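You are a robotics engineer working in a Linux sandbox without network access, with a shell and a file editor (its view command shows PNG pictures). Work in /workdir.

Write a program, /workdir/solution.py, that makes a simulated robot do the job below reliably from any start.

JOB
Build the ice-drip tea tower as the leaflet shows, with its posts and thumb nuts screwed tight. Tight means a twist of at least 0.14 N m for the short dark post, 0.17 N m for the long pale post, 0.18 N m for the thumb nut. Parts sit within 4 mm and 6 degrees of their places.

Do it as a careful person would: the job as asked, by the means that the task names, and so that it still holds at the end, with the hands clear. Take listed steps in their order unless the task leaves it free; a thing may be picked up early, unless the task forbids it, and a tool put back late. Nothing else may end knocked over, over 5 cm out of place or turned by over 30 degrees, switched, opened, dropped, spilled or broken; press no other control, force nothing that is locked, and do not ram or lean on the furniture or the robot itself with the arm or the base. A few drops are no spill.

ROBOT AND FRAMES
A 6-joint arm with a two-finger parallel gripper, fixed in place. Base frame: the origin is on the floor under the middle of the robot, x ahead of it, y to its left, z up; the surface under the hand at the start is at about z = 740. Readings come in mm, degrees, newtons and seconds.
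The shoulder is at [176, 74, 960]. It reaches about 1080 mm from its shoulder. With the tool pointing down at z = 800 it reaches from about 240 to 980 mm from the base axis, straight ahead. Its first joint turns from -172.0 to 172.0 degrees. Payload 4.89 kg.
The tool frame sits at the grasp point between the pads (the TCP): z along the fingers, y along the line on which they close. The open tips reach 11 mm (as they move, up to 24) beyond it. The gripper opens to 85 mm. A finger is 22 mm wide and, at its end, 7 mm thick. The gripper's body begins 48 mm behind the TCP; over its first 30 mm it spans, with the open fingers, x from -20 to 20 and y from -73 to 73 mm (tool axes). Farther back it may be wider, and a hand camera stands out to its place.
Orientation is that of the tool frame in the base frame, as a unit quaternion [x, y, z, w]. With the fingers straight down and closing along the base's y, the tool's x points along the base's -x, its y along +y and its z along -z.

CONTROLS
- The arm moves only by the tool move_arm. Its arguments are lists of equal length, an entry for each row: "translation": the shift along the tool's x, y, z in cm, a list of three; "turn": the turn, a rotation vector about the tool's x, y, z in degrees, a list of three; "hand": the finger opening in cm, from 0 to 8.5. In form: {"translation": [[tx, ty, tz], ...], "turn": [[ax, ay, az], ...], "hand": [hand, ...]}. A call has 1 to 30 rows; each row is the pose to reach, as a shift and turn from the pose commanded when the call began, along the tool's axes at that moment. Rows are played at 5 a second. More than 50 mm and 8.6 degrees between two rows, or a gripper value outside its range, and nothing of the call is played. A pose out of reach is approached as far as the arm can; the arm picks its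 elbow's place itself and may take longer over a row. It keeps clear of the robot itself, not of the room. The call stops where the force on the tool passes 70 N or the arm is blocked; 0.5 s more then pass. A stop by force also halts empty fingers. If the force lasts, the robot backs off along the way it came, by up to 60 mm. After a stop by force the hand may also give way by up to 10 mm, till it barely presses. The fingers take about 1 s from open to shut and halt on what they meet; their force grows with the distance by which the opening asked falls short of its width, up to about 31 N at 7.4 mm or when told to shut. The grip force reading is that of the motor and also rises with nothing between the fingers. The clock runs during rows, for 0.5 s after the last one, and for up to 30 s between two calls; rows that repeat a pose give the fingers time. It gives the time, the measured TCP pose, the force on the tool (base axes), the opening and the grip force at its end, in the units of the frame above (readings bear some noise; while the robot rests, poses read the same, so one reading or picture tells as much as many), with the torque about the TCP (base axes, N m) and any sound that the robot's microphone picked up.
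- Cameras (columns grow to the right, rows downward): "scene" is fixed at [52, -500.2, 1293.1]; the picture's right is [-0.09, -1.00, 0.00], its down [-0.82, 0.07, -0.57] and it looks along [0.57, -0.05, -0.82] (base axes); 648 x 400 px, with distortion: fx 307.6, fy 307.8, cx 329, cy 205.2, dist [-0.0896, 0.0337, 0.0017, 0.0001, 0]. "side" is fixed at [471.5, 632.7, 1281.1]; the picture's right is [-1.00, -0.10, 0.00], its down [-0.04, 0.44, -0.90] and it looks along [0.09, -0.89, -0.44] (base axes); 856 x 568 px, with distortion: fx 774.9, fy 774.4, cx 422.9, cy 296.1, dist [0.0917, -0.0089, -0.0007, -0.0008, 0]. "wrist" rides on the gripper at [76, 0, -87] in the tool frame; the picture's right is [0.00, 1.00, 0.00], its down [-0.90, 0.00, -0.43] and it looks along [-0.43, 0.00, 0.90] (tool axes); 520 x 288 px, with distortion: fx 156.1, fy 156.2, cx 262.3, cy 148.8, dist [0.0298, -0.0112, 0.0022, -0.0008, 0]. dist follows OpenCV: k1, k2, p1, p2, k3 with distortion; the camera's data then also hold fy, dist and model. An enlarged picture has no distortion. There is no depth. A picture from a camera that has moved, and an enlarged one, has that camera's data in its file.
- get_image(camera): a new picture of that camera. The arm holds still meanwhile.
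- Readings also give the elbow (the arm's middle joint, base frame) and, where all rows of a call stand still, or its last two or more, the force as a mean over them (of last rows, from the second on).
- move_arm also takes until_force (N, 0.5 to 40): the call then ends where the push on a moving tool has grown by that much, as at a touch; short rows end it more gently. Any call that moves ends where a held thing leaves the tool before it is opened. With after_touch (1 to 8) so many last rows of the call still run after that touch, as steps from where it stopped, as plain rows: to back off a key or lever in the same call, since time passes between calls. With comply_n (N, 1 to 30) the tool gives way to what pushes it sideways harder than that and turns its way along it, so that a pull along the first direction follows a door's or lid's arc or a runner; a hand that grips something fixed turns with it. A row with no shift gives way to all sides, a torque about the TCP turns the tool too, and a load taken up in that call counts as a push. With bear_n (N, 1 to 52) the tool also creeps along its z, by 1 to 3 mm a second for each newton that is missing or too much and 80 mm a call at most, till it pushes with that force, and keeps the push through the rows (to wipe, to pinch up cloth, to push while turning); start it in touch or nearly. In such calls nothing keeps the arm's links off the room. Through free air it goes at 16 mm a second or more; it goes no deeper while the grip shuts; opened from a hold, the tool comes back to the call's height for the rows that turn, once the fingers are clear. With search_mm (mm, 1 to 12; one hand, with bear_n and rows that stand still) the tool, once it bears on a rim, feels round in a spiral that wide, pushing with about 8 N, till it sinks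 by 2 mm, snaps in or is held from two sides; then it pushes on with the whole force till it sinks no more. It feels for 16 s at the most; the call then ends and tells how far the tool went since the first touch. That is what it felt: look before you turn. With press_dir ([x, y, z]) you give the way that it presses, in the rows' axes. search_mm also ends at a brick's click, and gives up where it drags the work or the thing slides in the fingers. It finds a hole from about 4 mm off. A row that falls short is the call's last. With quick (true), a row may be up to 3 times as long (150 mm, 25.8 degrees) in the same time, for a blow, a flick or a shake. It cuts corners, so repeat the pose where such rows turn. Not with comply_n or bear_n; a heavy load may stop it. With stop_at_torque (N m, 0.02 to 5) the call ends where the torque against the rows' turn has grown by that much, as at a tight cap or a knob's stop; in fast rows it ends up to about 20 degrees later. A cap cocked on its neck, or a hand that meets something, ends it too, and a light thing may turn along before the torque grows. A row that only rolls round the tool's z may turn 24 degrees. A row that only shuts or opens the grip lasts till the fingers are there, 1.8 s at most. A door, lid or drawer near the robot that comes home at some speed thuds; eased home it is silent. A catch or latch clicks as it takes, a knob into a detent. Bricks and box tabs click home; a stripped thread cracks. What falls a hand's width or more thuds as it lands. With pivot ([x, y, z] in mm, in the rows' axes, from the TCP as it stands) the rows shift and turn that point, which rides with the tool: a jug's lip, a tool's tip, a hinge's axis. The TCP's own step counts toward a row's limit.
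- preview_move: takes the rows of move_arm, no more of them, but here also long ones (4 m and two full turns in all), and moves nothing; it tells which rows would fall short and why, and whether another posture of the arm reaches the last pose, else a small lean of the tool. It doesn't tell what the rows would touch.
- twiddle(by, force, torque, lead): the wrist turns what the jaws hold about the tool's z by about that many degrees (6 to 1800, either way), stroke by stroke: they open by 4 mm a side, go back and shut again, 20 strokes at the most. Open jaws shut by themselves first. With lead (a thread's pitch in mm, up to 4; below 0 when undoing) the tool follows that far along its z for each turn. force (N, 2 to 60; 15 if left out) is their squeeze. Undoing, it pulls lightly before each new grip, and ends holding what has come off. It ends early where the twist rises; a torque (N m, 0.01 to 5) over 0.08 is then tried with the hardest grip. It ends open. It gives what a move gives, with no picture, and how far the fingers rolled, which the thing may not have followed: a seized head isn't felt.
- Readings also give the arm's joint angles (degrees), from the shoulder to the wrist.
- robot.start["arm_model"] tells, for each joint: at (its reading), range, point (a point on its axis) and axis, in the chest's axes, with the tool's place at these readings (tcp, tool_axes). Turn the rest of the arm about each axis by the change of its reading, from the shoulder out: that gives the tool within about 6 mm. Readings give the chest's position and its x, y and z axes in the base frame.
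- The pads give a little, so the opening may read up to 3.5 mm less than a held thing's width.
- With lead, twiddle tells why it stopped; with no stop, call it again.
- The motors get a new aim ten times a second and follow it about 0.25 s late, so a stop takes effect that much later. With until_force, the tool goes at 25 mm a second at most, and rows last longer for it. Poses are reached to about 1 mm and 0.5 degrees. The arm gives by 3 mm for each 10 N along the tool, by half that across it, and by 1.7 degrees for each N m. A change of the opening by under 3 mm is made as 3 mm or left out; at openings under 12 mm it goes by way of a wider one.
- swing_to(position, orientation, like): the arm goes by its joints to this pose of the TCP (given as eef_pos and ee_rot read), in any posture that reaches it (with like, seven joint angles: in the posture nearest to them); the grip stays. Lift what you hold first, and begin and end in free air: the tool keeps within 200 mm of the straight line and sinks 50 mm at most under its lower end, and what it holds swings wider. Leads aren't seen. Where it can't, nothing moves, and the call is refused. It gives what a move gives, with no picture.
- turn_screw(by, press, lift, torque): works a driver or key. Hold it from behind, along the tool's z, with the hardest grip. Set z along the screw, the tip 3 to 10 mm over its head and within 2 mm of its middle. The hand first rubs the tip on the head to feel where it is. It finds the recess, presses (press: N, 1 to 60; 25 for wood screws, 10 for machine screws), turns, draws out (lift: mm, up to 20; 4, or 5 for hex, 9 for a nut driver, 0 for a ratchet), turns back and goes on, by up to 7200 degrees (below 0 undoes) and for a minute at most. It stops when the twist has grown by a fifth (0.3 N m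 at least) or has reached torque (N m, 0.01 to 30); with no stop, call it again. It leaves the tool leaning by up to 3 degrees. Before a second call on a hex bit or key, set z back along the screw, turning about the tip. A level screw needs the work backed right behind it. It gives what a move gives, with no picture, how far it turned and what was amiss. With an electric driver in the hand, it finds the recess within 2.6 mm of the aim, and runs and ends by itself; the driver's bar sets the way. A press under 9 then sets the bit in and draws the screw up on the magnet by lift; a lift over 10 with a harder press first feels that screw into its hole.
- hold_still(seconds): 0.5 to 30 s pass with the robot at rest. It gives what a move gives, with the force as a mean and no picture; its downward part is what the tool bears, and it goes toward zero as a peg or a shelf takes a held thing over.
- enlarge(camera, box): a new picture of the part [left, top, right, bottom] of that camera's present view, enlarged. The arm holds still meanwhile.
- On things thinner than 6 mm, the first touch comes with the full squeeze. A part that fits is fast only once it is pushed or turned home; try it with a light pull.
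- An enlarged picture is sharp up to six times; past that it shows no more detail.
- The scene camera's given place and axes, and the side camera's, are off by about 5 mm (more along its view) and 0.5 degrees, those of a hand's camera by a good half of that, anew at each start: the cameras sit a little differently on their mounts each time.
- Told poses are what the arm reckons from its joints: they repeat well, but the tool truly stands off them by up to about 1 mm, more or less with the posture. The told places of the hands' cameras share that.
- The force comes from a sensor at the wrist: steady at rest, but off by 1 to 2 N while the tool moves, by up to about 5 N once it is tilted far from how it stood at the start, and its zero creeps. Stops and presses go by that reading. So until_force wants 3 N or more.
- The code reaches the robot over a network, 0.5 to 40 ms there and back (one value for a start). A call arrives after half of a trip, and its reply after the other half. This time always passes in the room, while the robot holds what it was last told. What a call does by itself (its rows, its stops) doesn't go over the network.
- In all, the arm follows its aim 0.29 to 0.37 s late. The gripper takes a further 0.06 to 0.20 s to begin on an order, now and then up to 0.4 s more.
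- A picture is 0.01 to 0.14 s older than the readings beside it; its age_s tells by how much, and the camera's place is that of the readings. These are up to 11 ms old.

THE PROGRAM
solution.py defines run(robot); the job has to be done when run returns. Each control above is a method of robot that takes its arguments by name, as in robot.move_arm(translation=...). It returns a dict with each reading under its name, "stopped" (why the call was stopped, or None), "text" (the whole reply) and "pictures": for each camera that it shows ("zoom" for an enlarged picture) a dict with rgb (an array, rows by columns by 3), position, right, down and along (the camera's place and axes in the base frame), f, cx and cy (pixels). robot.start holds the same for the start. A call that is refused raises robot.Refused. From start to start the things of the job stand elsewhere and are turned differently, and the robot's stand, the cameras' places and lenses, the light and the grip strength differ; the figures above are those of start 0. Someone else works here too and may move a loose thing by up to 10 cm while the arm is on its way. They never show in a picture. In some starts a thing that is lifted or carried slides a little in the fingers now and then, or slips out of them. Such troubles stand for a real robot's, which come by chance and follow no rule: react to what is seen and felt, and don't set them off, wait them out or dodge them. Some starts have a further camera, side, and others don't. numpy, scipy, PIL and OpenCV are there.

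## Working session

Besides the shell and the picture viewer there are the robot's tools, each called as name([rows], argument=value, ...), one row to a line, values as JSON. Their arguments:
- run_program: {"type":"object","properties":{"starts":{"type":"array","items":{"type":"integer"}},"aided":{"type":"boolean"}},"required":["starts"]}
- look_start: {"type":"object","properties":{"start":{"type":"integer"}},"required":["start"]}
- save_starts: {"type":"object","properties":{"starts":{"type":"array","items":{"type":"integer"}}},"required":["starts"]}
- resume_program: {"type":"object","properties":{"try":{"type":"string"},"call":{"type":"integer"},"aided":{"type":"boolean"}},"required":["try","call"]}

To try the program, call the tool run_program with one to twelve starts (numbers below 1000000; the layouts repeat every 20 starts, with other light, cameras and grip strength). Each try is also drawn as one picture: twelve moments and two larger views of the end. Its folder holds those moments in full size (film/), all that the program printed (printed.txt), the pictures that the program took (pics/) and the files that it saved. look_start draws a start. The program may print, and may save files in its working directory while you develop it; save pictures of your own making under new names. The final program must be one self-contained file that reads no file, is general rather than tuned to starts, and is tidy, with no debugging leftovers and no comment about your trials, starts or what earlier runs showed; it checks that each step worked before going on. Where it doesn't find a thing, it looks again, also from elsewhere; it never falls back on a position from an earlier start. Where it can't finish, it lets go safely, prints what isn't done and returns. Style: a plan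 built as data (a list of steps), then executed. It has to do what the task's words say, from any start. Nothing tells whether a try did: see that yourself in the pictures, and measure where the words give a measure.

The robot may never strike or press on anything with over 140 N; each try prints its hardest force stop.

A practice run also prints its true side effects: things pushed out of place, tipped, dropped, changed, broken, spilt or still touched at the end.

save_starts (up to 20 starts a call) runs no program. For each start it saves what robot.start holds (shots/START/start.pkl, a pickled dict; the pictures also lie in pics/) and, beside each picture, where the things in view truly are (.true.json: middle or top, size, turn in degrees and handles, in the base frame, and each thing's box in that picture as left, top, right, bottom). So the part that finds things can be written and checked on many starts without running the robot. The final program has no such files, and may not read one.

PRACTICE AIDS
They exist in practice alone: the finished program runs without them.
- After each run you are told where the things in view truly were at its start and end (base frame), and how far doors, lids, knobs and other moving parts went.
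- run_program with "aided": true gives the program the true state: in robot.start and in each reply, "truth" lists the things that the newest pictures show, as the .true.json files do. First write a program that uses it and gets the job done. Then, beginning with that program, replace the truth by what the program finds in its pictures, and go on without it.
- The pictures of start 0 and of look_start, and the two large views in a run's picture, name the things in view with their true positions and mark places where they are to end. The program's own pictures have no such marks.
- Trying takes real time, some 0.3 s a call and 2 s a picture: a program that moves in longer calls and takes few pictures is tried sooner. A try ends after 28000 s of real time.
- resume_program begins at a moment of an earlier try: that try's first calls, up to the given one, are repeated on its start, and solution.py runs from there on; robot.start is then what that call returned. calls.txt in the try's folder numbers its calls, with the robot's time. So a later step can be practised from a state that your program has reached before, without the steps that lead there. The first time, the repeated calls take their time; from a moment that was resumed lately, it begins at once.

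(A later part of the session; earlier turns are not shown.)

```bash
cd /workdir; cat src/e_find.py
```

```text
# ----------------------------------------------------------------------------
# Finding things
# ----------------------------------------------------------------------------

CELL = 4.0
GRID = np.stack([*np.meshgrid(np.arange(-1100, 1400, CELL), np.arange(-1300, 1300, CELL), indexing='ij')], -1)
GRID = np.dstack([GRID, np.full(GRID.shape[:2], TABLE)])


def chroma(rgb):
    logs = np.log(rgb + 6.0)
    return np.stack([logs[..., 0] - logs[..., 1], logs[..., 2] - logs[..., 1]], -1)


def table_chroma(rgb):
    """The chroma of the table: a grey that many of the brighter pixels share, less yellow than floor and walls."""
    values = chroma(rgb[rgb[..., 1] > 45])
    counts, *sides = np.histogram2d(*values.T, bins=(40, 32), range=[[-0.2, 0.2], [-0.3, 0.02]])
    counts = ndimage.gaussian_filter(counts, 1.5) * np.exp(sides[1][1:] / 0.06)
    grey = np.array([side[i] + 0.005 for side, i in zip(sides, np.unravel_index(counts.argmax(), counts.shape))])
    for _ in range(2):
        grey = np.median(values[np.linalg.norm(values - grey, axis=1) < 0.06], axis=0)
    return grey


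def largest_patch(mask):
    labels, count = ndimage.label(mask)
    return labels == 1 + np.bincount(labels.ravel(), minlength=2)[1:].argmax()


def table_votes(view, grey):
    """For each cell of the grid: above zero where the picture shows bare table, below where it shows other things."""
    pixels = view.project(GRID)
    rgb = view.sample(view.rgb, pixels)
    bare = (np.linalg.norm(chroma(rgb) - grey, axis=-1) < 0.09) & (rgb[..., 1] > 35)
    return view.inside(pixels) * np.where(bare, 1, -0.6)


def table_top(votes):
    """The cells that the table's top covers, as far as it has been seen."""
    bare = largest_patch(ndimage.binary_opening(votes > 0, iterations=5))
    top = np.zeros(bare.shape, np.uint8)
    if bare.any():
        cv2.fillConvexPoly(top, cv2.convexHull(np.argwhere(bare)[:, ::-1].astype(np.int32)), 1)
    return top > 0


def ramp(values, zero, one):
    return np.clip((values - zero) / (one - zero), 0, 1)


# How well a pixel suits a colour, from its red and blue (both against the table's) and its brightness.
COLOURS = {
    'red': lambda r, b, light: ramp(r, 0.45, 0.7) * ramp(b + 0.6 * r, -0.05, 0.15),
    'blue': lambda r, b, light: ramp(b, 0.07, 0.2),
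    'glass': lambda r, b, light: ramp(r, -0.025, -0.07) * ramp(b, 0.2, 0.1),
    'brown': lambda r, b, light: ramp(r, 0.12, 0.24) * ramp(b + 1.5 * r, -0.08, 0.05) * ramp(b + 0.45 * r, 0.2, 0.05),
    'pale': lambda r, b, light: ramp(r, 0.07, 0.13) * ramp(b + 1.2 * r, 0.05, -0.03) * ramp(b, -0.9, -0.65),
    'brass': lambda r, b, light: ramp(b + 2.2 * np.maximum(r, 0), -0.03, -0.2) * ramp(b, -0.15, -0.3),
    'grey': lambda r, b, light: ramp(np.abs(r - 0.05), 0.13, 0.08) * ramp(np.abs(b + 0.05), 0.2, 0.12),
    'slate': lambda r, b, light: ramp(np.abs(r - 0.04), 0.14, 0.08) * ramp(np.abs(b), 0.2, 0.12) * ramp(light, 1.1, 0.5),
    'print': lambda r, b, light: ramp(np.abs(r - 0.07), 0.09, 0.04) * ramp(np.abs(b + 0.07), 0.2, 0.12),
    'black': lambda r, b, light: ramp(light, 0.55, 0.3) * ramp(r, 0.45, 0.3),
}


class Kind:
    """What the parts of one name share: colour, number, the turn after which they look the same, ways to rest."""

    def __init__(self, name, colour, count, symmetry, tilts, rare_tilts=(), shape=None):
        self.name, self.colour, self.count, self.symmetry = name, colour, count, symmetry
        self.tilts, self.rare_tilts = tilts, rare_tilts
        self.shape = shape or SHAPES[name]


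KINDS = {kind.name: kind for kind in (
    Kind('base', 'slate', 1, 180, (0,)),
    Kind('rack', 'pale', 1, 360, (0,)),
    Kind('shelf', 'brown', 2, 180, (0,)),
    Kind('leaflet', 'print', 1, 360, (60,)),
    Kind('ring', 'red', 2, 0, (0,), (180, 54)),
    Kind('plate', 'blue', 1, 0, (0,), (180, 90)),
    Kind('dark post', 'brown', 2, 60, (90,), (0,)),
    Kind('lid', 'brown', 1, 0, (0,), (180, 90)),
    Kind('pale post', 'pale', 2, 60, (0,), (90,)),
    Kind('nut', 'brass', 2, 0, (0,), (180, 90)),
    Kind('beaker', 'glass', 1, 0, (0,), (90, 180)),
    Kind('ice funnel', 'glass', 1, 0, (0, 90), (51, 180)),
    Kind('basket', 'grey', 1, 0, (0,), (78, 180)),
    Kind('leaf funnel', 'grey', 1, 0, (0, 90, 57), (180,)),
    Kind('needle', 'black', 1, 0, (0,), (85, 180)),
)}
LIKELY = 0.45   # a score above which a find is believed
SURE = 0.6      # a score above which no better candidate is sought
RAISED = {'shelf': 12.0, 'needle': 5.0}     # by the slats and by the rack's floor
LONG = ('shelf', 'dark post', 'pale post', 'needle')    # those that may come to lie with one end on another thing

# Stems that tell a part from its likes: from where to where on its axis, the colour, and whether the part has one.
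STEMS = {'needle': (10, 78, 'brass', True), 'ice funnel': (5, 20, 'glass', True), 'beaker': (-21, -6, 'glass', False)}


class Thing:
    def __init__(self, kind, place, score=1.0):
        self.kind, self.name, self.shape = kind, kind.name, kind.shape
        self.place, self.score = place, score

    @property
    def middle(self):
        return apply(self.place, Z * self.shape.height / 2)

    @property
    def tilt(self):
        return angle_between(self.place[:3, 2], Z)

    @property
    def fallen(self):
        return self.tilt > 20

    @property
    def lying(self):
        return self.fallen and self.tilt < 160

    @property
    def corners(self):
        return apply(self.place, self.shape.corners)

    @property
    def solids(self):
        return self.shape.placed(self.place)


def best_find(things):
    return max(things, key=lambda thing: thing.score)


def solids_near(things, point):
    return [solid for thing in things if flat_distance(thing.middle, point) < 120 + thing.shape.radius
            for solid in thing.solids]


def clearance(points, solids):
    """How far each point lies outside the nearest of the convex solids (a little less near corners)."""
    result = np.full(points.shape[:-1], np.inf)
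    for planes in solids:
        result = np.minimum(result, (points @ planes[:, :3].T + planes[:, 3]).max(-1))
    return result


def resting(kind, spot, yaw, tilt, floor=TABLE):
    """The place of a part that rests on the floor with its middle over the spot."""
    rotation = turn(Z * yaw) @ turn(Y * tilt)
    middle = rotation[:, 2] * kind.shape.height / 2
    lowest = (kind.shape.corners @ rotation[2]).min()
    return pose([spot[0] - middle[0], spot[1] - middle[1], floor - lowest], rotation)


class Finder:
    """Looks for parts in pictures: colour proposes spots, edges settle the place."""

    def __init__(self, grey, table):
        self.grey = grey
        self.cells = table
        self.box = ndimage.find_objects(table.astype(int))[0]

    def on_table(self, points):
        cells = np.clip(((points - GRID[0, 0])[..., :2] / CELL).round().astype(int), 0, np.array(GRID.shape[:2]) - 1)
        return self.cells[cells[..., 0], cells[..., 1]]

    def tint(self, view, colour):
        """How well each pixel of the view suits the colour."""
        if 'shades' not in view.fields:
            shades = chroma(view.rgb) - self.grey
            bare = (np.linalg.norm(shades, axis=2) < 0.06) & (view.rgb[..., 1] > 35)
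            level = 100.0
            if bare.mean() > 0.15:
                shades, level = shades - np.median(shades[bare], axis=0), np.percentile(view.rgb[bare, 1], 65)
            view.fields['shades'] = shades[..., 0], shades[..., 1], view.rgb[..., 1] / level
        if colour not in view.fields:
            values = COLOURS[colour](*view.fields['shades']).astype(np.float32)
            if colour == 'print':
                busy = cv2.GaussianBlur(np.linalg.norm(view.field(0.5), axis=2), (0, 0), 8)
                values = np.minimum(1, 1.5 * cv2.GaussianBlur(values, (0, 0), 4)) * ramp(busy, 0.15, 0.35)
            view.fields[colour] = values.astype(np.float32)
        return view.fields[colour]

    def spots(self, kind, height, views, others, area=None):
        """Spots that are worth a closer search, the likeliest first."""
        places = GRID[self.box] + Z * height
        free = self.cells[self.box].copy()
        if area is not None:
            free &= np.linalg.norm((places - area[0])[..., :2], axis=-1) < area[1]
        points = places[free]
        total, seen = np.zeros((2, len(points)))
        for view in views:
            pixels = view.project(points)
            values = self.tint(view, kind.colour) * ~view.claimed(others, kind)
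            if kind.colour == 'grey':
                values = values * np.linalg.norm(view.field(0.5), axis=2) ** 2
            inside = view.inside(pixels)
            behind = view.eye + (points[inside] - view.eye) * (view.eye[2] - TABLE) / (view.eye[2] - TABLE - height)
            weight = np.where(self.on_table(behind), 1.0, 0.15)
            total[inside] += weight * values[tuple(pixels[inside].round().astype(int).T[::-1])]
            seen += inside
        likely = np.zeros(free.shape)
        likely[free] = total / (seen + 0.3)
        size = min(kind.shape.radius, 50.0) * 0.6 / CELL
        likely = ndimage.gaussian_filter(likely, size) - 0.7 * ndimage.gaussian_filter(likely, 4 * size)
        peaks = (likely == ndimage.maximum_filter(likely, int(3 * size) | 1)) & free & (likely > 0.02)
        return places[peaks][np.argsort(-likely[peaks])]

    @staticmethod
    def best_views(point, views, count=4):
        def framing(view):
            pixel = view.project(point)
            return min(40.0, np.minimum(pixel, view.size - pixel).min() / view.scale(point)) + view.scale(point)
        return [v for v in sorted(views, key=framing, reverse=True)[:count] if framing(v) > 0]

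    def sweep(self, kind, place, views, radius, step, covers=(), plane=(X, Y)):
        """The best shift of the place in the plane within the radius, and its merit."""
        line = np.arange(-radius, radius + 0.1, step)
        shifts = np.array([[x, y] for x in line for y in line if x * x + y * y <= 1.2 * radius ** 2]) @ plane
        edge, edges, tint, tints = np.zeros((4, len(shifts)))
        for view in views:
            points, _, normals = view.outline(kind.shape, place, covers)
            if len(points) > 3:
                some = slice(None, None, 1 + len(points) // 90)
                doubled = np.c_[normals[:, 0] ** 2 - normals[:, 1] ** 2, 2 * normals[:, 0] * normals[:, 1]][some]
                pixels = view.project(points[some] + shifts[:, None])
                field = view.field(0.45 * step * view.scale(place[:3, 3]))
                edge += ((view.sample(field, pixels) * doubled).sum(2) * view.inside(pixels)).sum(1)
                edges += view.inside(pixels).sum(1)
            points = kind.shape.surface(place, view.eye, view.covers + list(covers))
            if len(points):
                pixels = view.project(points + shifts[:, None])
                tint += (view.sample(self.tint(view, kind.colour), pixels) * view.inside(pixels)).sum(1)
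                tints += view.inside(pixels).sum(1)
        merit = edge / (edges + 15) + 0.4 * tint / (tints + 3)
        return shifted(place, shifts[merit.argmax()]), merit.max()

    def tinted(self, colour, views, shown):
        """The share of points that have the colour, half if there are none. `shown` gives them for each view."""
        values = [0.5]
        for view in views:
            pixels = view.project(shown(view))
            if view.inside(pixels).any():
                values.extend(view.sample(self.tint(view, colour), pixels[view.inside(pixels)][None])[0])
        return float(np.mean(values))

    def judge_stem(self, kind, place, views, covers):
        """How well the pictures bear out that the part has its stem, or has none, where that shows beside its body."""
        low, high, colour, present = STEMS[kind.name]
        axis = apply(place, np.linspace(low * Z, high * Z, 6))
        body = [solid for solid in kind.shape.placed(place) if clearance(axis, [solid]).min() > 0]
        share = self.tinted(colour, views, lambda view: axis[
            ~hidden(axis, view.eye, view.covers + covers, -1.0) & ~hidden(2 * axis - view.eye, view.eye, body, -3.0)])
        return 0.4 + 0.6 * ramp(share if present else 1 - share, 0.15, 0.45)

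    def judge(self, kind, place, views, covers):
        """From 0 to 1: how well edges and colour bear out a part at this place."""
        share, count = support(kind.shape, place, views, covers)
        colour = self.tinted(kind.colour, views, lambda view: kind.shape.surface(place, view.eye, view.covers + covers))
        stem = self.judge_stem(kind, place, views, covers) if kind.name in STEMS else 1.0
        bare, covered = (sum(len(kind.shape.edges(place, view.eye, solids)[0]) for view in views[:2])
                         for solids in ((), covers))
        return float(share * min(1.0, count / max(0.3 * bare, 0.5 * covered, 12)) * ramp(colour, 0.05, 0.5) * stem)

    def settle(self, kind, place, views, others):
        """A part refined from a place that is right to a few millimetres, still resting as it does."""
        covers = solids_near(others, place[:3, 3])
        round_ = kind.symmetry == 0 and abs(place[2, 2]) > 0.99
        lean = 0.4 * (kind.name == 'needle')
        slack = [8, 8, 0, lean, lean, 0 if round_ else 8]
        coarse = (9.0, 6.0, 4.0) if kind.shape.radius > 200 else ()
        place = refine(kind.shape, place, views, slack, covers=covers, reaches=coarse + REACHES)
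        return Thing(kind, place, self.judge(kind, place, views, covers))

    def seek(self, kind, place, views, others, radius):
        """The like, from a place that may be off by as much as the radius."""
        swept = self.sweep(kind, place, views, radius, radius / 9, solids_near(others, place[:3, 3]))[0]
        return best_find(self.settle(kind, start, views, others) for start in (place, swept))

    def search(self, kind, spot, tilt, floor, views, others, keen=False):
        """The part that best explains the pictures near the spot, with this tilt. A keen search is narrow but fine."""
        size = kind.shape.radius
        radius, step, stride = ((170, 14, 6) if size > 200 else (45, 5, 6) if size > 60 else
                                (12, 1.5, 10) if keen else (24, 4, 12))
        period = kind.symmetry if tilt % 180 == 0 else 360
        yaws = np.arange(0, max(period, 1), stride)
        if kind.name == 'leaflet':
            yaws = bearing(-spot) + np.arange(-60, 61, stride)
        views = self.best_views(np.array([*spot[:2], floor + 20]), views)
        coloured = kind.shape.skin[:, 0].mean(0)
        places = [resting(kind, spot, yaw, tilt, floor) for yaw in yaws]
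        places = [shifted(place, (spot - apply(place, coloured)) * [1, 1, 0]) for place in places]
        tried = sorted((self.sweep(kind, place, views[:3], radius, step) for place in places), key=lambda fit: -fit[1])
        found = [self.settle(kind, self.sweep(kind, place, views, step, step / 2)[0], views, others)
                 for place, _ in tried[:10 if keen else 3]]
        best = best_find(found)
        if 60 < tilt < 120 or kind.name == 'rack':
            reversed_ = nudged(best.place, pose(apply(best.place, coloured)), [0, 0, 0, 0, 0, 180])
            best = best_find([best, self.settle(kind, self.sweep(kind, reversed_, views, 12, 2)[0], views, others)])
        if 0.25 < best.score < SURE and size <= 60 and not keen:
            best = best_find([best, self.search(kind, apply(best.place, coloured), tilt, floor, views, others, True)])
        return best

    def candidates(self, kind, tilts, views, others, area=None, floor=None, limit=4, enough=1):
        """Places where a part of this kind may be, the best first."""
        found = []
        for tilt in tilts:
            level = TABLE + RAISED.get(kind.name, 0) * (tilt == 0) if floor is None else floor
            place = resting(kind, (0, 0), 0, tilt, level)
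            height = min(np.percentile(apply(place, kind.shape.skin[:, 0])[:, 2], 70), level + 90) - TABLE
            for spot in self.spots(kind, height, views, others, area)[:limit]:
                sure = [t for t in found if t.score > SURE]
                if len(sure) < enough and not any(flat_distance(t.middle, spot) < 25 for t in sure):
                    thing = self.search(kind, spot, tilt, level, views, others)
                    if kind.name in LONG and any(overlap(thing, other) for other in others) and \
                            clearance(thing.middle, solids_near(others, thing.middle)) > 5:
                        thing = self.propped(thing, self.best_views(thing.middle, views), others)
                    if not any(overlap(thing, other) for other in others + sure):
                        found.append(thing)
        return sorted(found, key=lambda thing: -thing.score)

    def inventory(self, views, things, kinds, least):
        """Adds to the things what the pictures show of these kinds. Returns the doubtful candidates."""
        doubtful = []
        for kind in kinds:
            while lacking := kind.count - sum(t.kind is kind for t in things):
                found = self.candidates(kind, kind.tilts, views, things, enough=lacking)
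                if not found or found[0].score < least:
                    found += self.candidates(kind, kind.rare_tilts, views, things, limit=3)
                    doubtful += sorted(found, key=lambda thing: -thing.score)[:lacking + 2]
                    break
                for thing in found[:lacking]:
                    if thing.score >= least and not any(overlap(thing, other) for other in things):
                        things.append(thing)
        return doubtful

    def propped(self, thing, views, others):
        """The thing with its height and tilt left free, where that explains the pictures clearly better."""
        kind, covers = thing.kind, solids_near(others, thing.middle)
        step = min(15.0, 500 / max(kind.shape.radius, kind.shape.height / 2))
        best, bar = thing, 0 if any(overlap(thing, other) for other in others) else thing.score + 0.06
        for tip in [np.zeros(3)] + [size * step * heading(a) for size in (1, 2) for a in range(0, 360, 60)]:
            place = nudged(thing.place, pose(thing.middle), [0, 0, 0, *tip])
            place = shifted(place, Z * (thing.corners[:, 2].min() - apply(place, kind.shape.corners)[:, 2].min()))
            place = self.sweep(kind, place, views, 12, 2, covers)[0]
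            place = refine(kind.shape, place, views, [6, 6, 6, 8, 8, 8], covers=covers, reaches=(4.0,) + REACHES)
            sunk = TABLE - apply(place, kind.shape.corners)[:, 2].min()
            fit = self.settle(kind, shifted(place, Z * max(0.0, sunk)), views, others)
            if fit.score > bar and sunk < 4 and not any(overlap(fit, t) for t in others):
                best, bar = fit, fit.score
        return best

    def likeliest(self, found, views, others):
        """The best of these finds at each of a few spots, the best first. One that is upside down counts less."""
        def ranked(things):
            return sorted(things, key=lambda thing: 0.05 * (thing.tilt > 150) - thing.score)

        found, chosen = ranked(found), []
        found = found[:1 if found and found[0].score > SURE else 4]
        for thing in ranked(self.propped(thing, views, others) for thing in found):
            if thing.score > 0.18 and all(flat_distance(thing.middle, other.middle) > 30 for other in chosen):
                chosen.append(thing)
        return chosen

    @staticmethod
    def floors(kind, others, spot, radius):
        """The heights at which a part may rest near the spot, each with the thing that bears it there, if any."""
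        levels = [(level, None) for level in sorted({TABLE, TABLE + RAISED.get(kind.name, 0)})]
        return levels + [(other.corners[:, 2].max() - 10 * (other.name == 'base'), other) for other in others
                         if other.name in ('base', 'rack', 'shelf') and flat_distance(other.middle, spot) < 100 + radius]

    def locate(self, kind, views, others, area, guesses=()):
        """The likeliest places of a part that may have come to rest anyhow in the area (a spot and a radius)."""
        found = [self.settle(kind, place, views, others) for place in guesses]
        for floor, under in self.floors(kind, others, *area):
            if not any(thing.score > SURE for thing in found):
                things = self.candidates(kind, kind.tilts + kind.rare_tilts, views, others, area, floor)
                found += [thing for thing in things
                          if under is None or clearance(np.append(thing.middle[:2], floor - 1), under.solids) < 0]
        return self.likeliest(found, views, others)

    def scrutinize(self, doubt, views, others):
        """The like, for a part that is about where this doubtful find is."""
        kind, spot = doubt.kind, apply(doubt.place, doubt.shape.skin[:, 0]).mean(0)
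        found = [self.search(kind, spot, tilt, doubt.corners[:, 2].min(), views, others, keen=True)
                 for tilt in kind.tilts + kind.rare_tilts]
        found = [thing for thing in found if not any(overlap(thing, other) for other in others)]
        return self.likeliest(found + [self.settle(kind, doubt.place, views, others)], views, others)


def overlap(a, b):
    """Whether two things cannot both be where they are thought to be."""
    if {a.name, b.name} == {'needle', 'rack'}:
        return False
    return any(clearance(apply(p.place, np.vstack([p.shape.skin[:, 0], Z * p.shape.height * 0.7])), q.solids).min() < -2.5
               for p, q in ((a, b), (b, a)))
```

```bash
cd /workdir; cat src/h_work.py
```

```text
# ----------------------------------------------------------------------------
# Getting about and looking
# ----------------------------------------------------------------------------

class Trouble(Exception):
    """A move or a check that did not turn out as it should."""


SURVEY_BOX = [110, 0, 414, 168]
SURVEY_LEVEL = TABLE + 330


class Scout:
    """Moves the hand about above the things and keeps track of where they are."""

    def __init__(self, robot):
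        self.robot = robot
        self.arm = Arm(robot)
        self.kin = self.arm.kin
        self.camera = Camera(robot, self.arm)
        self.room = Room(self.kin)
        self.finder = None
        self.held = self.hold = None        # the part in the fingers, and its pose in the tool frame
        self.snags = []                     # hand poses that could not be reached

    def azimuth(self, point):
        return bearing(point - self.kin.origin)

    def lifted(self, tool, opening, part=None, hold=None):
        return shifted(tool, Z * max(0.0, self.room.travel_rise(tool, opening, part, hold)))

    def route(self, target, opening):
        """Poses that lead up, over everything and down to the target, if need be nearer to the robot; or None."""
        load = max(opening, self.arm.opening), self.held, self.hold
        first, last = self.lifted(self.arm.aim, *load), self.lifted(target, *load)
        facing = self.azimuth(first[:3, 3] / 2 + last[:3, 3] / 2)
        home = pose(self.kin.origin * [1, 1, 0] + heading(facing) * 480 + Z * SURVEY_LEVEL, hand_axes(facing))
        for corners in ([first, last], [first, home, last]):
            level = [first] + [tool for a, b in zip(corners, corners[1:]) for tool in self.arm.arc(a, b)]
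            heights = np.array([self.lifted(tool, *load)[2, 3] for tool in level])
            heights[1:-1] = ndimage.maximum_filter1d(heights, 3)[1:-1]
            heights = np.minimum(np.maximum.accumulate(heights), np.maximum.accumulate(heights[::-1])[::-1])
            stops = [self.arm.aim] + [shifted(t, Z * (z - t[2, 3])) for t, z in zip(level, heights)] + [target]
            if all(self.kin.solve(tool, -1.0) is not None for tool in stops[1:]):
                return [tool for a, b in zip(stops, stops[1:]) if not np.allclose(a, b, atol=0.02)
                        for tool in self.arm.line(a, b, 48.0, 8.4)]
        return None

    def go(self, poses, opening=None):
        """Plays a move that should meet nothing."""
        if stop := self.arm.follow(poses, opening):
            if self.held is None or self.arm.gripping:
                self.snags.append(poses[-1])
            raise Trouble(f'the arm was stopped ({stop})')

    def snagged(self, tool):
        """Whether the way down to a pose like this one was barred before."""
        return any(flat_distance(snag[:, 3], tool[:, 3]) < 30 and np.linalg.norm(turn_vector(inverse(snag) @ tool)) < 10
                   for snag in self.snags)

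    def move(self, target, step=45.0, opening=None):
        self.go(self.arm.line(self.arm.aim, target, step), opening)

    def travel(self, target, opening=None):
        """Takes the hand to the target; an empty one is set to the opening on the way."""
        poses = self.route(target, self.arm.opening if opening is None else opening)
        if poses is None:
            self.snags.append(target)
            raise Trouble('no way leads there')
        self.go(poses + [target], opening)

    def rise(self):
        self.move(self.lifted(self.arm.aim, self.arm.opening, self.held, self.hold), 25)

    def viewpoint(self, point, height, turned, slant):
        """A hand pose from which the camera looks down on the point, its side turned by about this angle, or None."""
        facing = self.azimuth(point)
        screens = [solid for thing in self.room.things if clearance(point, thing.solids) > 30 for solid in thing.solids]
        leans = [np.zeros(3)] + [size * heading(facing + side) for side in (-90, 180, 90, 0) for size in (15, 30)]
        for solids, lean, extra in itertools.product((screens, ()), leans, (0, 30, -30)):
            axes = turn(lean) @ hand_axes(facing + turned + extra, slant)
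            tool = self.lifted(pose(point - axes[:, 2] * height, axes), 85)
            if (self.kin.solve(tool) is not None and not self.snagged(tool)
                    and not hidden(point[None], (tool @ self.camera.on_tool)[:3, 3], solids, -8.0)[0]
                    and self.room.fits(tool, 85, 12) and self.route(tool, 85) is not None):
                return tool
        return None

    def close_views(self, point, turns, height=170.0, radius=105.0, slant=0.0):
        """Pictures of all within the radius of the point, from several sides."""
        views = []
        for turned in turns:
            if (tool := self.viewpoint(point, height, turned, slant)) is not None:
                self.travel(tool)
                views.append(self.camera.frame(point, radius))
        return views

    def scan_table(self):
        """Pictures from high up that together show the table twice over, as far as the arm could reach."""
        self.move(shifted(self.arm.aim, Z * max(0, SURVEY_LEVEL - self.arm.aim[2, 3])), opening=85)
        places = GRID[::4, ::4]
        radius = np.linalg.norm((places - self.kin.origin)[..., :2], axis=-1)
        pool = [self.lifted(pose(self.kin.origin * [1, 1, 0] + heading(a) * r + Z * SURVEY_LEVEL, hand_axes(a, lean)), 85)
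                for r, lean, stride in ((400, 0, 20), (590, 0, 15), (760, 14, 12)) for a in range(-140, 100, stride)]
        pool = [(tool, self.camera.footprint(tool, SURVEY_BOX, places)) for tool in pool
                if self.kin.solve(tool) is not None and not self.snagged(tool)]
        views, seen = [], np.zeros(radius.shape)
        grey, under = table_chroma(self.camera.whole.rgb), (GRID - self.robot.start['eef_pos'])[..., :2]
        votes = table_votes(self.camera.whole, grey) * 0.2 * (np.linalg.norm(under, axis=-1) < 400)
        while len(views) < 24:
            top = table_top(votes)[::4, ::4]
            wanted = np.where(top, ramp(seen, 2, 0), 0.3 * (seen == 0) * ndimage.binary_dilation(top, iterations=8))
            wanted = wanted * (radius > 270) * (radius < 1040)
            gains = np.array([wanted[shown].sum() for _, shown in pool])
            if gains.max() < 22:
                break
            way = np.array([flat_distance(tool[:3, 3], self.arm.aim[:3, 3]) for tool, _ in pool])
            tool, shown = pool.pop(int((gains / (way + 250) ** 2 * (gains >= 22)).argmax()))
            if self.route(tool, 85) is not None:
                self.travel(tool)
                views.append(self.camera.take(SURVEY_BOX))
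                seen += shown
                votes += table_votes(views[-1], grey)
        if not views:
            raise Trouble('the table is not to be seen')
        grey = table_chroma(np.vstack([view.rgb for view in views]))
        self.finder = Finder(grey, table_top(sum(table_votes(view, grey) for view in views)))
        return views

    def survey(self):
        """Finds the base, calibrates the camera on it, and then finds everything else. Returns the base."""
        self.room.things.clear()
        self.camera.mount[:] = np.eye(4)
        views = self.scan_table()
        self.finder.inventory(views, self.room.things, [KINDS['base'], KINDS['leaflet']], 0.3)
        if not self.room.named('base'):
            raise Trouble('the base is not to be seen')
        base = self.room.named('base')[0]
        close = self.close_views(base.middle, (-120, -30, 60, 140))
        self.camera.agree_with_arm(views + close)
        showing = self.finder.best_views(base.middle, views) + close
        seeming = [self.finder.seek(base.kind, base.place, [view], [], 27).place for view in showing]
        base.place = calibrate(self.camera.mount, base.shape, base.place, showing, seeming)
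        if support(base.shape, base.place, close)[0] < 0.6:
            raise Trouble('the pictures of the base do not agree')
        self.take_stock(views + close, KINDS.values())
        return base

    def adopt(self, finds, least):
        """Adds to the things those finds that score so much, that are missing and that have room, the best first."""
        for find in sorted(finds, key=lambda find: -find.score):
            if find.score > least and self.room.lacks(find.kind) and not self.room.taken(find):
                self.room.things.append(find)

    def look_for(self, kind, spot, guesses, radius):
        """Looks for a missing part around the spot, and closer at what may be it. Returns what it has found."""
        views, finds = self.close_views(spot, (-50, 50), 130 + 0.6 * radius, radius), []
        for find in self.finder.locate(kind, views, self.room.things, (spot, radius), guesses):
            if not any(other.score > LIKELY + 0.08 for other in finds):
                closer = self.close_views(find.middle, (-110, 0, 110), 130, 50 + kind.shape.radius, 20)
                finds += self.finder.scrutinize(find, closer if len(closer) > 1 else closer + views, self.room.things)[:1]
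        self.adopt(finds, LIKELY)
        return finds

    def take_stock(self, views, kinds, finds=()):
        """Adds the missing things of these kinds, looking closer wherever the pictures leave a doubt."""
        finds = list(finds)
        for doubt in self.finder.inventory(views, self.room.things, kinds, LIKELY):
            if doubt.name != 'leaflet' and self.room.lacks(doubt.kind) and not self.room.taken(doubt):
                finds += self.look_for(doubt.kind, doubt.middle, [doubt.place], 100)
        self.adopt(finds, 0.3)

    def find_again(self, part, guesses=()):
        """Looks for a part that is not where it was: nearby first, then all over the table."""
        self.rise()
        self.room.things[:] = self.room.apart_from(part)
        finds = self.look_for(part.kind, part.middle, [part.place, *guesses], 170)
        if not any(find in self.room.things for find in finds):
            self.take_stock(self.scan_table(), [part.kind], finds)

    def recheck(self, things):
        """Looks whether these things are still in their places, and finds those again that are not."""
        views, gone = self.scan_table(), []
        for thing in things:
            others = self.room.apart_from(thing)
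            bulk = [solid for other in others for solid in other.solids]
            showing = [view for view in self.finder.best_views(thing.middle, views, 6)
                       if not hidden(thing.middle[None] + Z * thing.shape.height / 2, view.eye, bulk)[0]]
            if showing:
                found = self.finder.seek(thing.kind, thing.place, showing[:3], others, 12)
                thing.place = found.place if found.score > 0.3 else thing.place
                gone += [thing] * (found.score <= 0.3)
        self.room.things[:] = self.room.apart_from(*gone)
        for thing in sorted(gone, key=lambda thing: -thing.shape.radius):
            self.find_again(thing)
```

```bash
cd /workdir; cat src/i_hand.py
```

```text
# ----------------------------------------------------------------------------
# Choosing grasps
# ----------------------------------------------------------------------------

# How a part is taken: its width; the height on its axis at which the pads meet it when it stands, and how far the
# tips reach past that; whether that is on a flange, past which they must not reach; the like height when it lies on
# its side or upside down; how far the hand may lean while it puts the part in its place.
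Grip = collections.namedtuple('Grip', 'width station depth on_flange fallen_station most_skew')
GRIPS = {
    'dark post': Grip(25, 60, 14, False, 50, 3),
    'pale post': Grip(25, 76, 14, False, 58, 3),
    'nut': Grip(28, 9, 6, False, 10, 3),
    'shelf': Grip(54, 5, 8.5, True, 5, 37),
    'beaker': Grip(56, 52, 10, False, 40, 25),
    'ice funnel': Grip(56, 78, 10, False, 62, 56),
    'leaf funnel': Grip(48, 60, 9, False, 50, 56),
    'basket': Grip(49, 32, 2.7, True, 31, 14),
    'ring': Grip(42, 13.5, 3, True, 13.5, 14),
    'plate': Grip(44, 11.5, 2.5, True, 11.5, 14),
    'lid': Grip(56, 12, 3.5, True, 12, 14),
    'needle': Grip(20, 93, 7, True, 98, 56),
}
MARGINS = {15.0: 0, 9.0: 12, 5.0: 35, 2.5: 90}     # room around the hand, and what having so little of it costs
LEANS = (0, 12, -12, 24, -24, 36, -36, 45, -45, 54, -54)


def squared(hold, part):
    """The pose that a part takes between the shut pads: in their middle and square to them."""
    axis = unit(hold[:3, 2] * [1, 0, 1])
    spin = 30 if 'post' in part.name and not part.lying else 0
    return pose(hold[:3, 3] * [1, 0, 1], np.column_stack([np.cross(Y, axis), Y, axis]) @ turn(Z * spin))


class Grasp:
    """One way to take a part: the hand's yaw and lean, a shift along the part, and how much shallower it grips."""

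    def __init__(self, part, yaw, lean, along=0.0, shallower=0.0):
        self.part, self.yaw, self.lean, self.along, self.shallower = part, yaw, lean, along, shallower
        grip = GRIPS[part.name]
        self.width, point, depth = grip.width, [along, 0, grip.station], grip.depth - shallower
        if part.fallen:
            point, depth = [0, 0, grip.fallen_station + along], min(12, grip.fallen_station - 6) - shallower
            self.width *= 1.155 if 'post' in part.name else 1
        point, axes, tip = apply(part.place, point), hand_axes(yaw, lean), tip_reach(self.width)
        tool = pose(point - axes @ [-5 * np.sign(lean), 0, tip - depth], axes)
        floor = (part.corners[:, 2].min() if part.fallen else TABLE) + 2.3
        if grip.on_flange and not part.fallen and abs(lean) <= grip.most_skew:
            floor = max(floor, point[2] - depth)
        self.tool = shifted(tool, Z * max(0.0, floor - apply(tool, [[-11, 0, tip], [11, 0, tip]])[:, 2].min()))
        self.hold = squared(inverse(self.tool) @ part.place, part)
        self.skew = angle_between(-axes[:, 2], part.place[:3, 2])
        self.opening = min(85.0, self.width + 20)
        self.cost = None

    def renewed(self):
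        """The like grasp on the part as it is placed now."""
        yaw = min(grasp_yaws(self.part, self.yaw), key=lambda other: abs(wrap(other - self.yaw)))
        grasp = Grasp(self.part, yaw, self.lean, self.along, self.shallower)
        grasp.opening = self.opening
        return grasp


def grasp_yaws(part, start):
    """The hand's yaws with which the pads meet the part squarely."""
    if part.name == 'shelf':
        return bearing(part.place[:3, 0]) + np.array([0, 180])
    if part.lying:
        return bearing(part.place[:3, 2]) + np.array([0, 180])
    if 'post' in part.name:
        return bearing(part.place[:3, 1]) + np.arange(0, 360, 60)
    return start + np.arange(0, 360, 15)


def spins(part, place):
    """The places that differ from this one only by a turn that makes no difference for the part."""
    stride = 180 if part.name == 'shelf' or abs(place[2, 2]) < 0.94 else 15
    return [place @ pose(rotation=turn(Z * angle)) for angle in range(0, 360, stride)]


def best_of(options, extra_cost):
    """The cheapest of these (cost, option) pairs once the dearer-to-find extra cost is added, and its cost."""
    best, least = None, np.inf
    for cost, option in sorted(options, key=lambda pair: pair[0]):
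        if cost >= least:
            break
        cost += extra_cost(option)
        if cost < least:
            best, least = option, cost
    return best, least


class Planner(Scout):
    """Chooses grasps, and spots to stand a part on where it cannot go straight to its seat."""

    def room_cost(self, tool, opening, part, hold=None):
        """What the tightness of this pose costs; infinite where the hand cannot go there from above."""
        if self.kin.solve(tool) is None:
            return np.inf
        for margin, cost in MARGINS.items():
            if self.room.fits(tool, opening, margin, part, hold is not None):
                lifted = self.lifted(tool, opening, part, inverse(tool) @ part.place if hold is None else hold)
                return np.inf if self.kin.solve(lifted, 1.0) is None else cost + 200 * self.snagged(tool)
        return np.inf

    def wrist_cost(self, tool):
        joints = self.kin.solve(tool)
        if joints is None:
            return np.inf
        return 0.04 * abs(joints[5]) + 0.3 * abs(joints[4] - 90) * (abs(joints[4] - 90) > 30)

    def placing(self, part, hold, place, width):
        """The best hand pose that puts the held part at the place, and its cost."""
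        tools = [spun @ inverse(hold) for spun in spins(part, place)]
        return best_of([(self.wrist_cost(tool), tool) for tool in tools],
                       lambda tool: self.room_cost(tool, min(85, width + 12), part, hold))

    def grasps(self, part):
        """All ways to take the part, each with a first estimate of its cost."""
        variants = [(0, 0)]
        if part.name == 'shelf':
            variants = [] if part.fallen else variants + [(20, 0), (-20, 0), (44, 4.8), (-44, 4.8)]
        elif part.lying and part.shape.height > 60:
            variants += [(4, 0), (-4, 0)] if part.name == 'needle' else [(12, 0), (-12, 0), (12, 7)]
        options = []
        for yaw, lean, variant in itertools.product(grasp_yaws(part, self.azimuth(part.middle)), LEANS, variants):
            grasp = Grasp(part, yaw, lean, *variant)
            options.append((self.wrist_cost(grasp.tool) + abs(lean) + 0.6 * abs(variant[0]) + 3 * variant[1], grasp))
        return options

    def grasp_cost(self, grasp):
        """What the tightness around the grasp costs. Narrows the opening where that helps."""
        if grasp.cost is None:
            grasp.cost = self.room_cost(grasp.tool, grasp.opening, grasp.part)
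            narrow = min(85, grasp.width + 12)
            if grasp.cost > 8 and (cost := 8 + self.room_cost(grasp.tool, narrow, grasp.part)) < grasp.cost:
                grasp.cost, grasp.opening = cost, narrow
        return grasp.cost

    def carrying(self, options, place):
        """The best of these grasps for carrying the part to the place, and the cost of that."""
        def cost(grasp):
            here = self.grasp_cost(grasp)
            return here if here == np.inf else here + self.placing(grasp.part, grasp.hold, place, grasp.width)[1]
        return best_of(options, cost)

    def direct_grasp(self, part, seat):
        """The best grasp with which the part can go straight to its seat, and its cost."""
        options = [(cost + grasp.skew, grasp) for cost, grasp in self.grasps(part)]
        return self.carrying([pair for pair in options if pair[1].skew <= GRIPS[part.name].most_skew], seat)

    @staticmethod
    def righting(options):
        """Those of the grasps with which the part can be stood upright, a steep hand costing extra."""
        return [(cost + grasp.skew + 2 * max(0, grasp.skew - 55), grasp) for cost, grasp in options if grasp.skew < 80]

    def free_spots(self, part, count=6):
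        """Spots on the table with room around them and within easy reach, the best first."""
        inset = CELL * ndimage.distance_transform_edt(self.finder.cells)[::5, ::5]
        spots, inset = GRID[::5, ::5][inset > 56], inset[inset > 56]
        free = np.full(len(spots), np.inf)
        for thing in self.room.apart_from(part):
            height = 15 if thing.name == 'leaflet' else thing.middle[2] - TABLE
            free = np.minimum(free, clearance(spots + Z * height, thing.solids) - 0.2 * height)
        x, y, _ = (spots - self.kin.origin).T
        cost = (0.1 * np.linalg.norm(spots - part.middle, axis=1) + 1.5 * np.maximum(0, 110 - free)
                + 0.5 * np.maximum(0, np.abs(np.hypot(x, y) - 600) - 130) + 0.4 * np.maximum(0, 150 - inset)
                + 3 * np.maximum(0, self.kin.limits[0, 0] + 30 - np.degrees(np.arctan2(y, x))))
        chosen = []
        for i in np.argsort(cost):
            if free[i] > part.shape.radius + 20 and all(flat_distance(spots[i], spot) > 90 for spot in chosen):
                chosen.append(spots[i])
            if len(chosen) == count:
                break
        return chosen

    def standing_places(self, part):
        if part.name == 'needle':
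            return [rack.place @ pose([-93, 0, RAISED['needle']]) for rack in self.room.named('rack')]
        return [pose(spot, turn(Z * self.azimuth(spot))) for spot in self.free_spots(part)]

    def fallen_places(self, part):
        """Places at free spots for a fallen part. One that is upside down goes on its side, or topples on from there."""
        tilts = [part.tilt] if part.lying else [76 if GRIPS[part.name].on_flange else 90, 180]
        for tilt, spot, turned in itertools.product(tilts, self.free_spots(part), (180, 130, 230, 90, 270, 0)):
            place = resting(part.kind, spot, self.azimuth(spot) + turned, tilt)
            if needed_rise(apply(place, part.shape.corners) + Z, self.room.apart_from(part), 15, 0) <= 0:
                yield place

    @staticmethod
    def supposing(part, place, question):
        """The question's answer if the part were at the place."""
        actual, part.place = part.place, place
        try:
            return question()
        finally:
            part.place = actual

    def next_move(self, part, seat):
        """The cost of getting the part to its seat, the grasp to use now, and the place to put it at on the way."""
        grasp, cost = self.direct_grasp(part, seat)
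        best = cost, grasp, None
        options = self.grasps(part) if cost > 90 else []
        for rank, place in enumerate(self.standing_places(part) if options else ()):
            grasp, cost = self.carrying(self.righting(options), place)
            cost += 60 + 5 * rank
            if cost < best[0]:
                cost += self.supposing(part, place, lambda: self.direct_grasp(part, seat)[1])
                best = min(best, (cost, grasp, place), key=lambda move: move[0])
        for place in self.fallen_places(part) if part.fallen else ():
            if best[0] < 260:
                break
            grasp, cost = self.carrying(options, place)
            if cost < np.inf:
                righting = self.supposing(part, place, lambda: best_of(self.righting(self.grasps(part)), self.grasp_cost))
                best = min(best, (cost + 120 + min(righting[1], 500), grasp, place), key=lambda move: move[0])
        return best

    def pushing(self, part, way, distance):
        """The best hand pose from which shut fingers can push the part so far along the way, and its cost."""
        frame, options = pose(part.middle, turn(Z * bearing(way))), []
        corners = apply(inverse(frame), part.corners)
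        low, high = corners.min(0), corners.max(0)
        for turned, lean in itertools.product(range(0, 360, 30), (0, 20, -20, 40, -40)):
            axes = hand_axes(turned, lean)
            hand = (np.vstack(hand_points(0)) - Z * tip_reach(0)) @ axes.T
            up = low[2] + 3 - hand[:, 2].min()
            meeting = hand[(hand[:, 2] + up < high[2] + 3) & (hand[:, 1] > low[1] - 5) & (hand[:, 1] < high[1] + 5)]
            tool = frame @ pose([low[0] - 6 - meeting[:, 0].max(), 0, up], axes) @ pose(-Z * tip_reach(0))
            options.append((self.wrist_cost(tool) + abs(lean), tool))

        def cost(tool):
            start = self.room_cost(tool, 0, part)
            return start if start == np.inf else start + max(
                self.room_cost(shifted(tool, way * distance * share), 0, part, np.eye(4)) for share in (0.5, 1))
        return best_of(options, cost)

    def best_push(self, part):
        """A hand pose and a shift of it that bring the part to where it can be taken, or at least elsewhere; or None."""
        pushes, others = [], self.room.apart_from(part)
        for angle, distance in itertools.product(range(0, 360, 15), (40, 80, 130)):
            way = heading(bearing(part.place[:3, 2]) + angle)
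            path = np.vstack([part.corners + Z + way * far for far in range(10, distance + 11, 10)])
            if needed_rise(path, others, 0, 0) <= 0 and self.finder.on_table(part.middle + way * (distance + 100)):
                tool, cost = self.pushing(part, way, distance)
                if tool is not None:
                    taking = self.supposing(part, shifted(part.place, way * distance),
                                            lambda: best_of(self.grasps(part), self.grasp_cost)[1])
                    cost += min(taking + 0.4 * distance, 600 - 2 * distance) + 30 * abs(heading(angle)[1])
                    pushes.append((cost, tool, way * distance))
        return min(pushes, key=lambda push: push[0])[1:] if pushes else None


# ----------------------------------------------------------------------------
# Taking parts and putting them down
# ----------------------------------------------------------------------------

PINCH = pose(Z * 15)    # about where the pads bear on a part, in the tool frame


class Handler(Planner):
    """Takes parts, follows them in the fingers and sets them down."""

    def __init__(self, robot):
        super().__init__(robot)
        self.width = 0.0    # of the part in the fingers
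        self.source = None  # the place that it was taken from

    def confirm(self, part, margin):
        """Fits the loose part to a new picture; tells whether it is there."""
        view = self.camera.frame(part.corners, margin)
        others = self.room.apart_from(part)
        found = self.finder.seek(part.kind, part.place, [view], others, 12)
        share, count = support(part.shape, found.place, [view], solids_near(others, part.middle))
        if found.score < 0.3 and (share < 0.55 or count < 30):
            return False
        part.place, part.score = found.place, found.score
        return True

    def take(self, grasp):
        """Takes the part. Returns False, with the hand still empty, where it is gone or something is in the way."""
        part = grasp.part
        self.travel(self.lifted(grasp.tool, grasp.opening), grasp.opening)
        lowest = apply(grasp.tool, hand_points(round(grasp.opening))[0])[:, 2].min()
        for above in (max(1.0, part.corners[:, 2].max() + 14 - lowest), 0.0):
            if not self.confirm(part, 20):
                return False
            grasp = grasp.renewed()
            if above:
                self.move(shifted(grasp.tool, Z * above), 25)
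            elif self.arm.move(grasp.tool, step=5, until_force=5) or self.arm.tool[2, 3] > grasp.tool[2, 3] + 4:
                self.snags.append(grasp.tool)
                return False
        if not self.confirm(part, 10):
            return False
        grasp = grasp.renewed()
        if np.linalg.norm(grasp.tool[:3, 3] - self.arm.tool[:3, 3]) > 1.0:
            self.move(grasp.tool)
        self.arm.play([self.arm.aim], grasp.width - 9)
        if not grasp.width - 5 < self.arm.opening < grasp.width + 2:
            raise Trouble(f'the fingers did not close on the {part.name} as they should')
        self.held, self.hold, self.width = part, squared(inverse(self.arm.tool) @ part.place, part), grasp.width
        self.source = self.arm.tool @ self.hold
        return True

    def push(self, part):
        """Pushes a part that the hand cannot get round to a better spot."""
        if (push := self.best_push(part)) is None:
            raise Trouble(f'the hand finds no way to take the {part.name}')
        tool, shift = push
        self.travel(self.lifted(tool, 0), 0)
        self.move(shifted(tool, Z * (np.ptp(part.corners[:, 2]) + 10)), 25)
        if self.arm.move(tool, step=5, until_force=5):
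            self.snags.append(tool)
        else:
            self.arm.move(shifted(tool, shift), step=4, until_force=6)
            self.move(shifted(self.arm.aim, -5 * unit(shift)))
        self.rise()
        self.arm.play([self.arm.aim], 85)

    def follow_load(self, view):
        """Fits the held part to the picture, where it may have slid or swung in the fingers. Tells whether it fits."""
        tool, part = self.arm.tool, self.held
        part.place, pinch = tool @ self.hold, tool @ PINCH
        covers = solids_near(self.room.apart_from(part), part.middle)
        usual = support(part.shape, part.place, [view], covers)[1]

        def fitted(change, slack=2.0):
            place = nudged(part.place, pinch, change)
            place = refine(part.shape, place, [view], [0.3, 0.3, slack, 0.7, slack / 2, 0], pinch, covers)
            change = inverse(pinch) @ place @ inverse(part.place) @ pinch
            doubt = np.abs(np.r_[change[:3, 3], turn_vector(change)]) @ [0.03, 0.03, 0.008, 0.008, 0.016, 0]
            share, count = support(part.shape, place, [view], covers)
            return share * min(1.0, count / (0.85 * usual + 1)) - doubt - 0.03 * (slack > 1), place

        fits = [fitted(np.zeros(6), 0.4)] + [fitted([0, 0, 0, lean, 0, 0]) for lean in (-3, 3)]
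        for slides, swings in ((range(-3, 10, 3), range(-8, 9, 4)), (range(-9, 16, 4), range(-18, 19, 6))):
            fits += [fitted([0, 0, slide, 0, swing, 0]) for slide in slides for swing in swings]
            score, place = max(fits, key=lambda fit: fit[0])
            if score > 0.42:
                break
        if score > 0.3:
            part.place, self.hold = place, inverse(tool) @ place
        return score > 0.3

    def watch_load(self, points=(), margin=15, strict=True):
        """Takes a picture of the held part and the points, and updates how the part is held."""
        if not self.arm.gripping:
            raise Trouble(f'the {self.held.name} slipped out of the fingers')
        view = self.camera.frame(np.vstack([apply(self.arm.tool @ self.hold, self.held.shape.corners), *points]), margin)
        if not self.follow_load(view) and strict:
            raise Trouble(f'the {self.held.name} does not sit in the fingers as it was taken')
        return view

    def lower(self, tool, entry):
        """Lowers the hand toward this pose till it bears, slowly where the part may meet something."""
        aim, heights, height = self.arm.corrected(tool), [], self.arm.tool[2, 3] - tool[2, 3]
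        while height > -8:
            height -= 1.2 if height < 10 or entry - 4 < height < entry + 6 else 4
            heights.append(height)
        self.arm.follow([shifted(aim, Z * h) for h in heights], until_force=4)

    def let_go(self):
        self.held.place = self.arm.tool @ self.hold
        for gap in (2, 12):
            self.arm.play([self.arm.aim], self.width + gap)
        self.held = self.hold = None

    def park(self, places):
        """Sets the held part down at the first of these places that the hand can get to, or else where it came from."""
        part = self.held
        tools = (self.placing(part, self.hold, place, self.width)[0] for place in places + [self.source])
        tool = next((tool for tool in tools if tool is not None), None)
        if tool is None:
            raise Trouble(f'there is no room to set the {part.name} down')
        place = tool @ self.hold
        entry = 27 if part.name == 'needle' and place[2, 2] > 0.9 else 0
        self.travel(shifted(tool, Z * (entry + 25)))
        self.watch_load(strict=False)
        tool = place @ inverse(self.hold)
        self.move(shifted(tool, Z * (entry + 12)))
        self.lower(tool, entry)
        self.let_go()
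        self.rise()
        part.place = place
```

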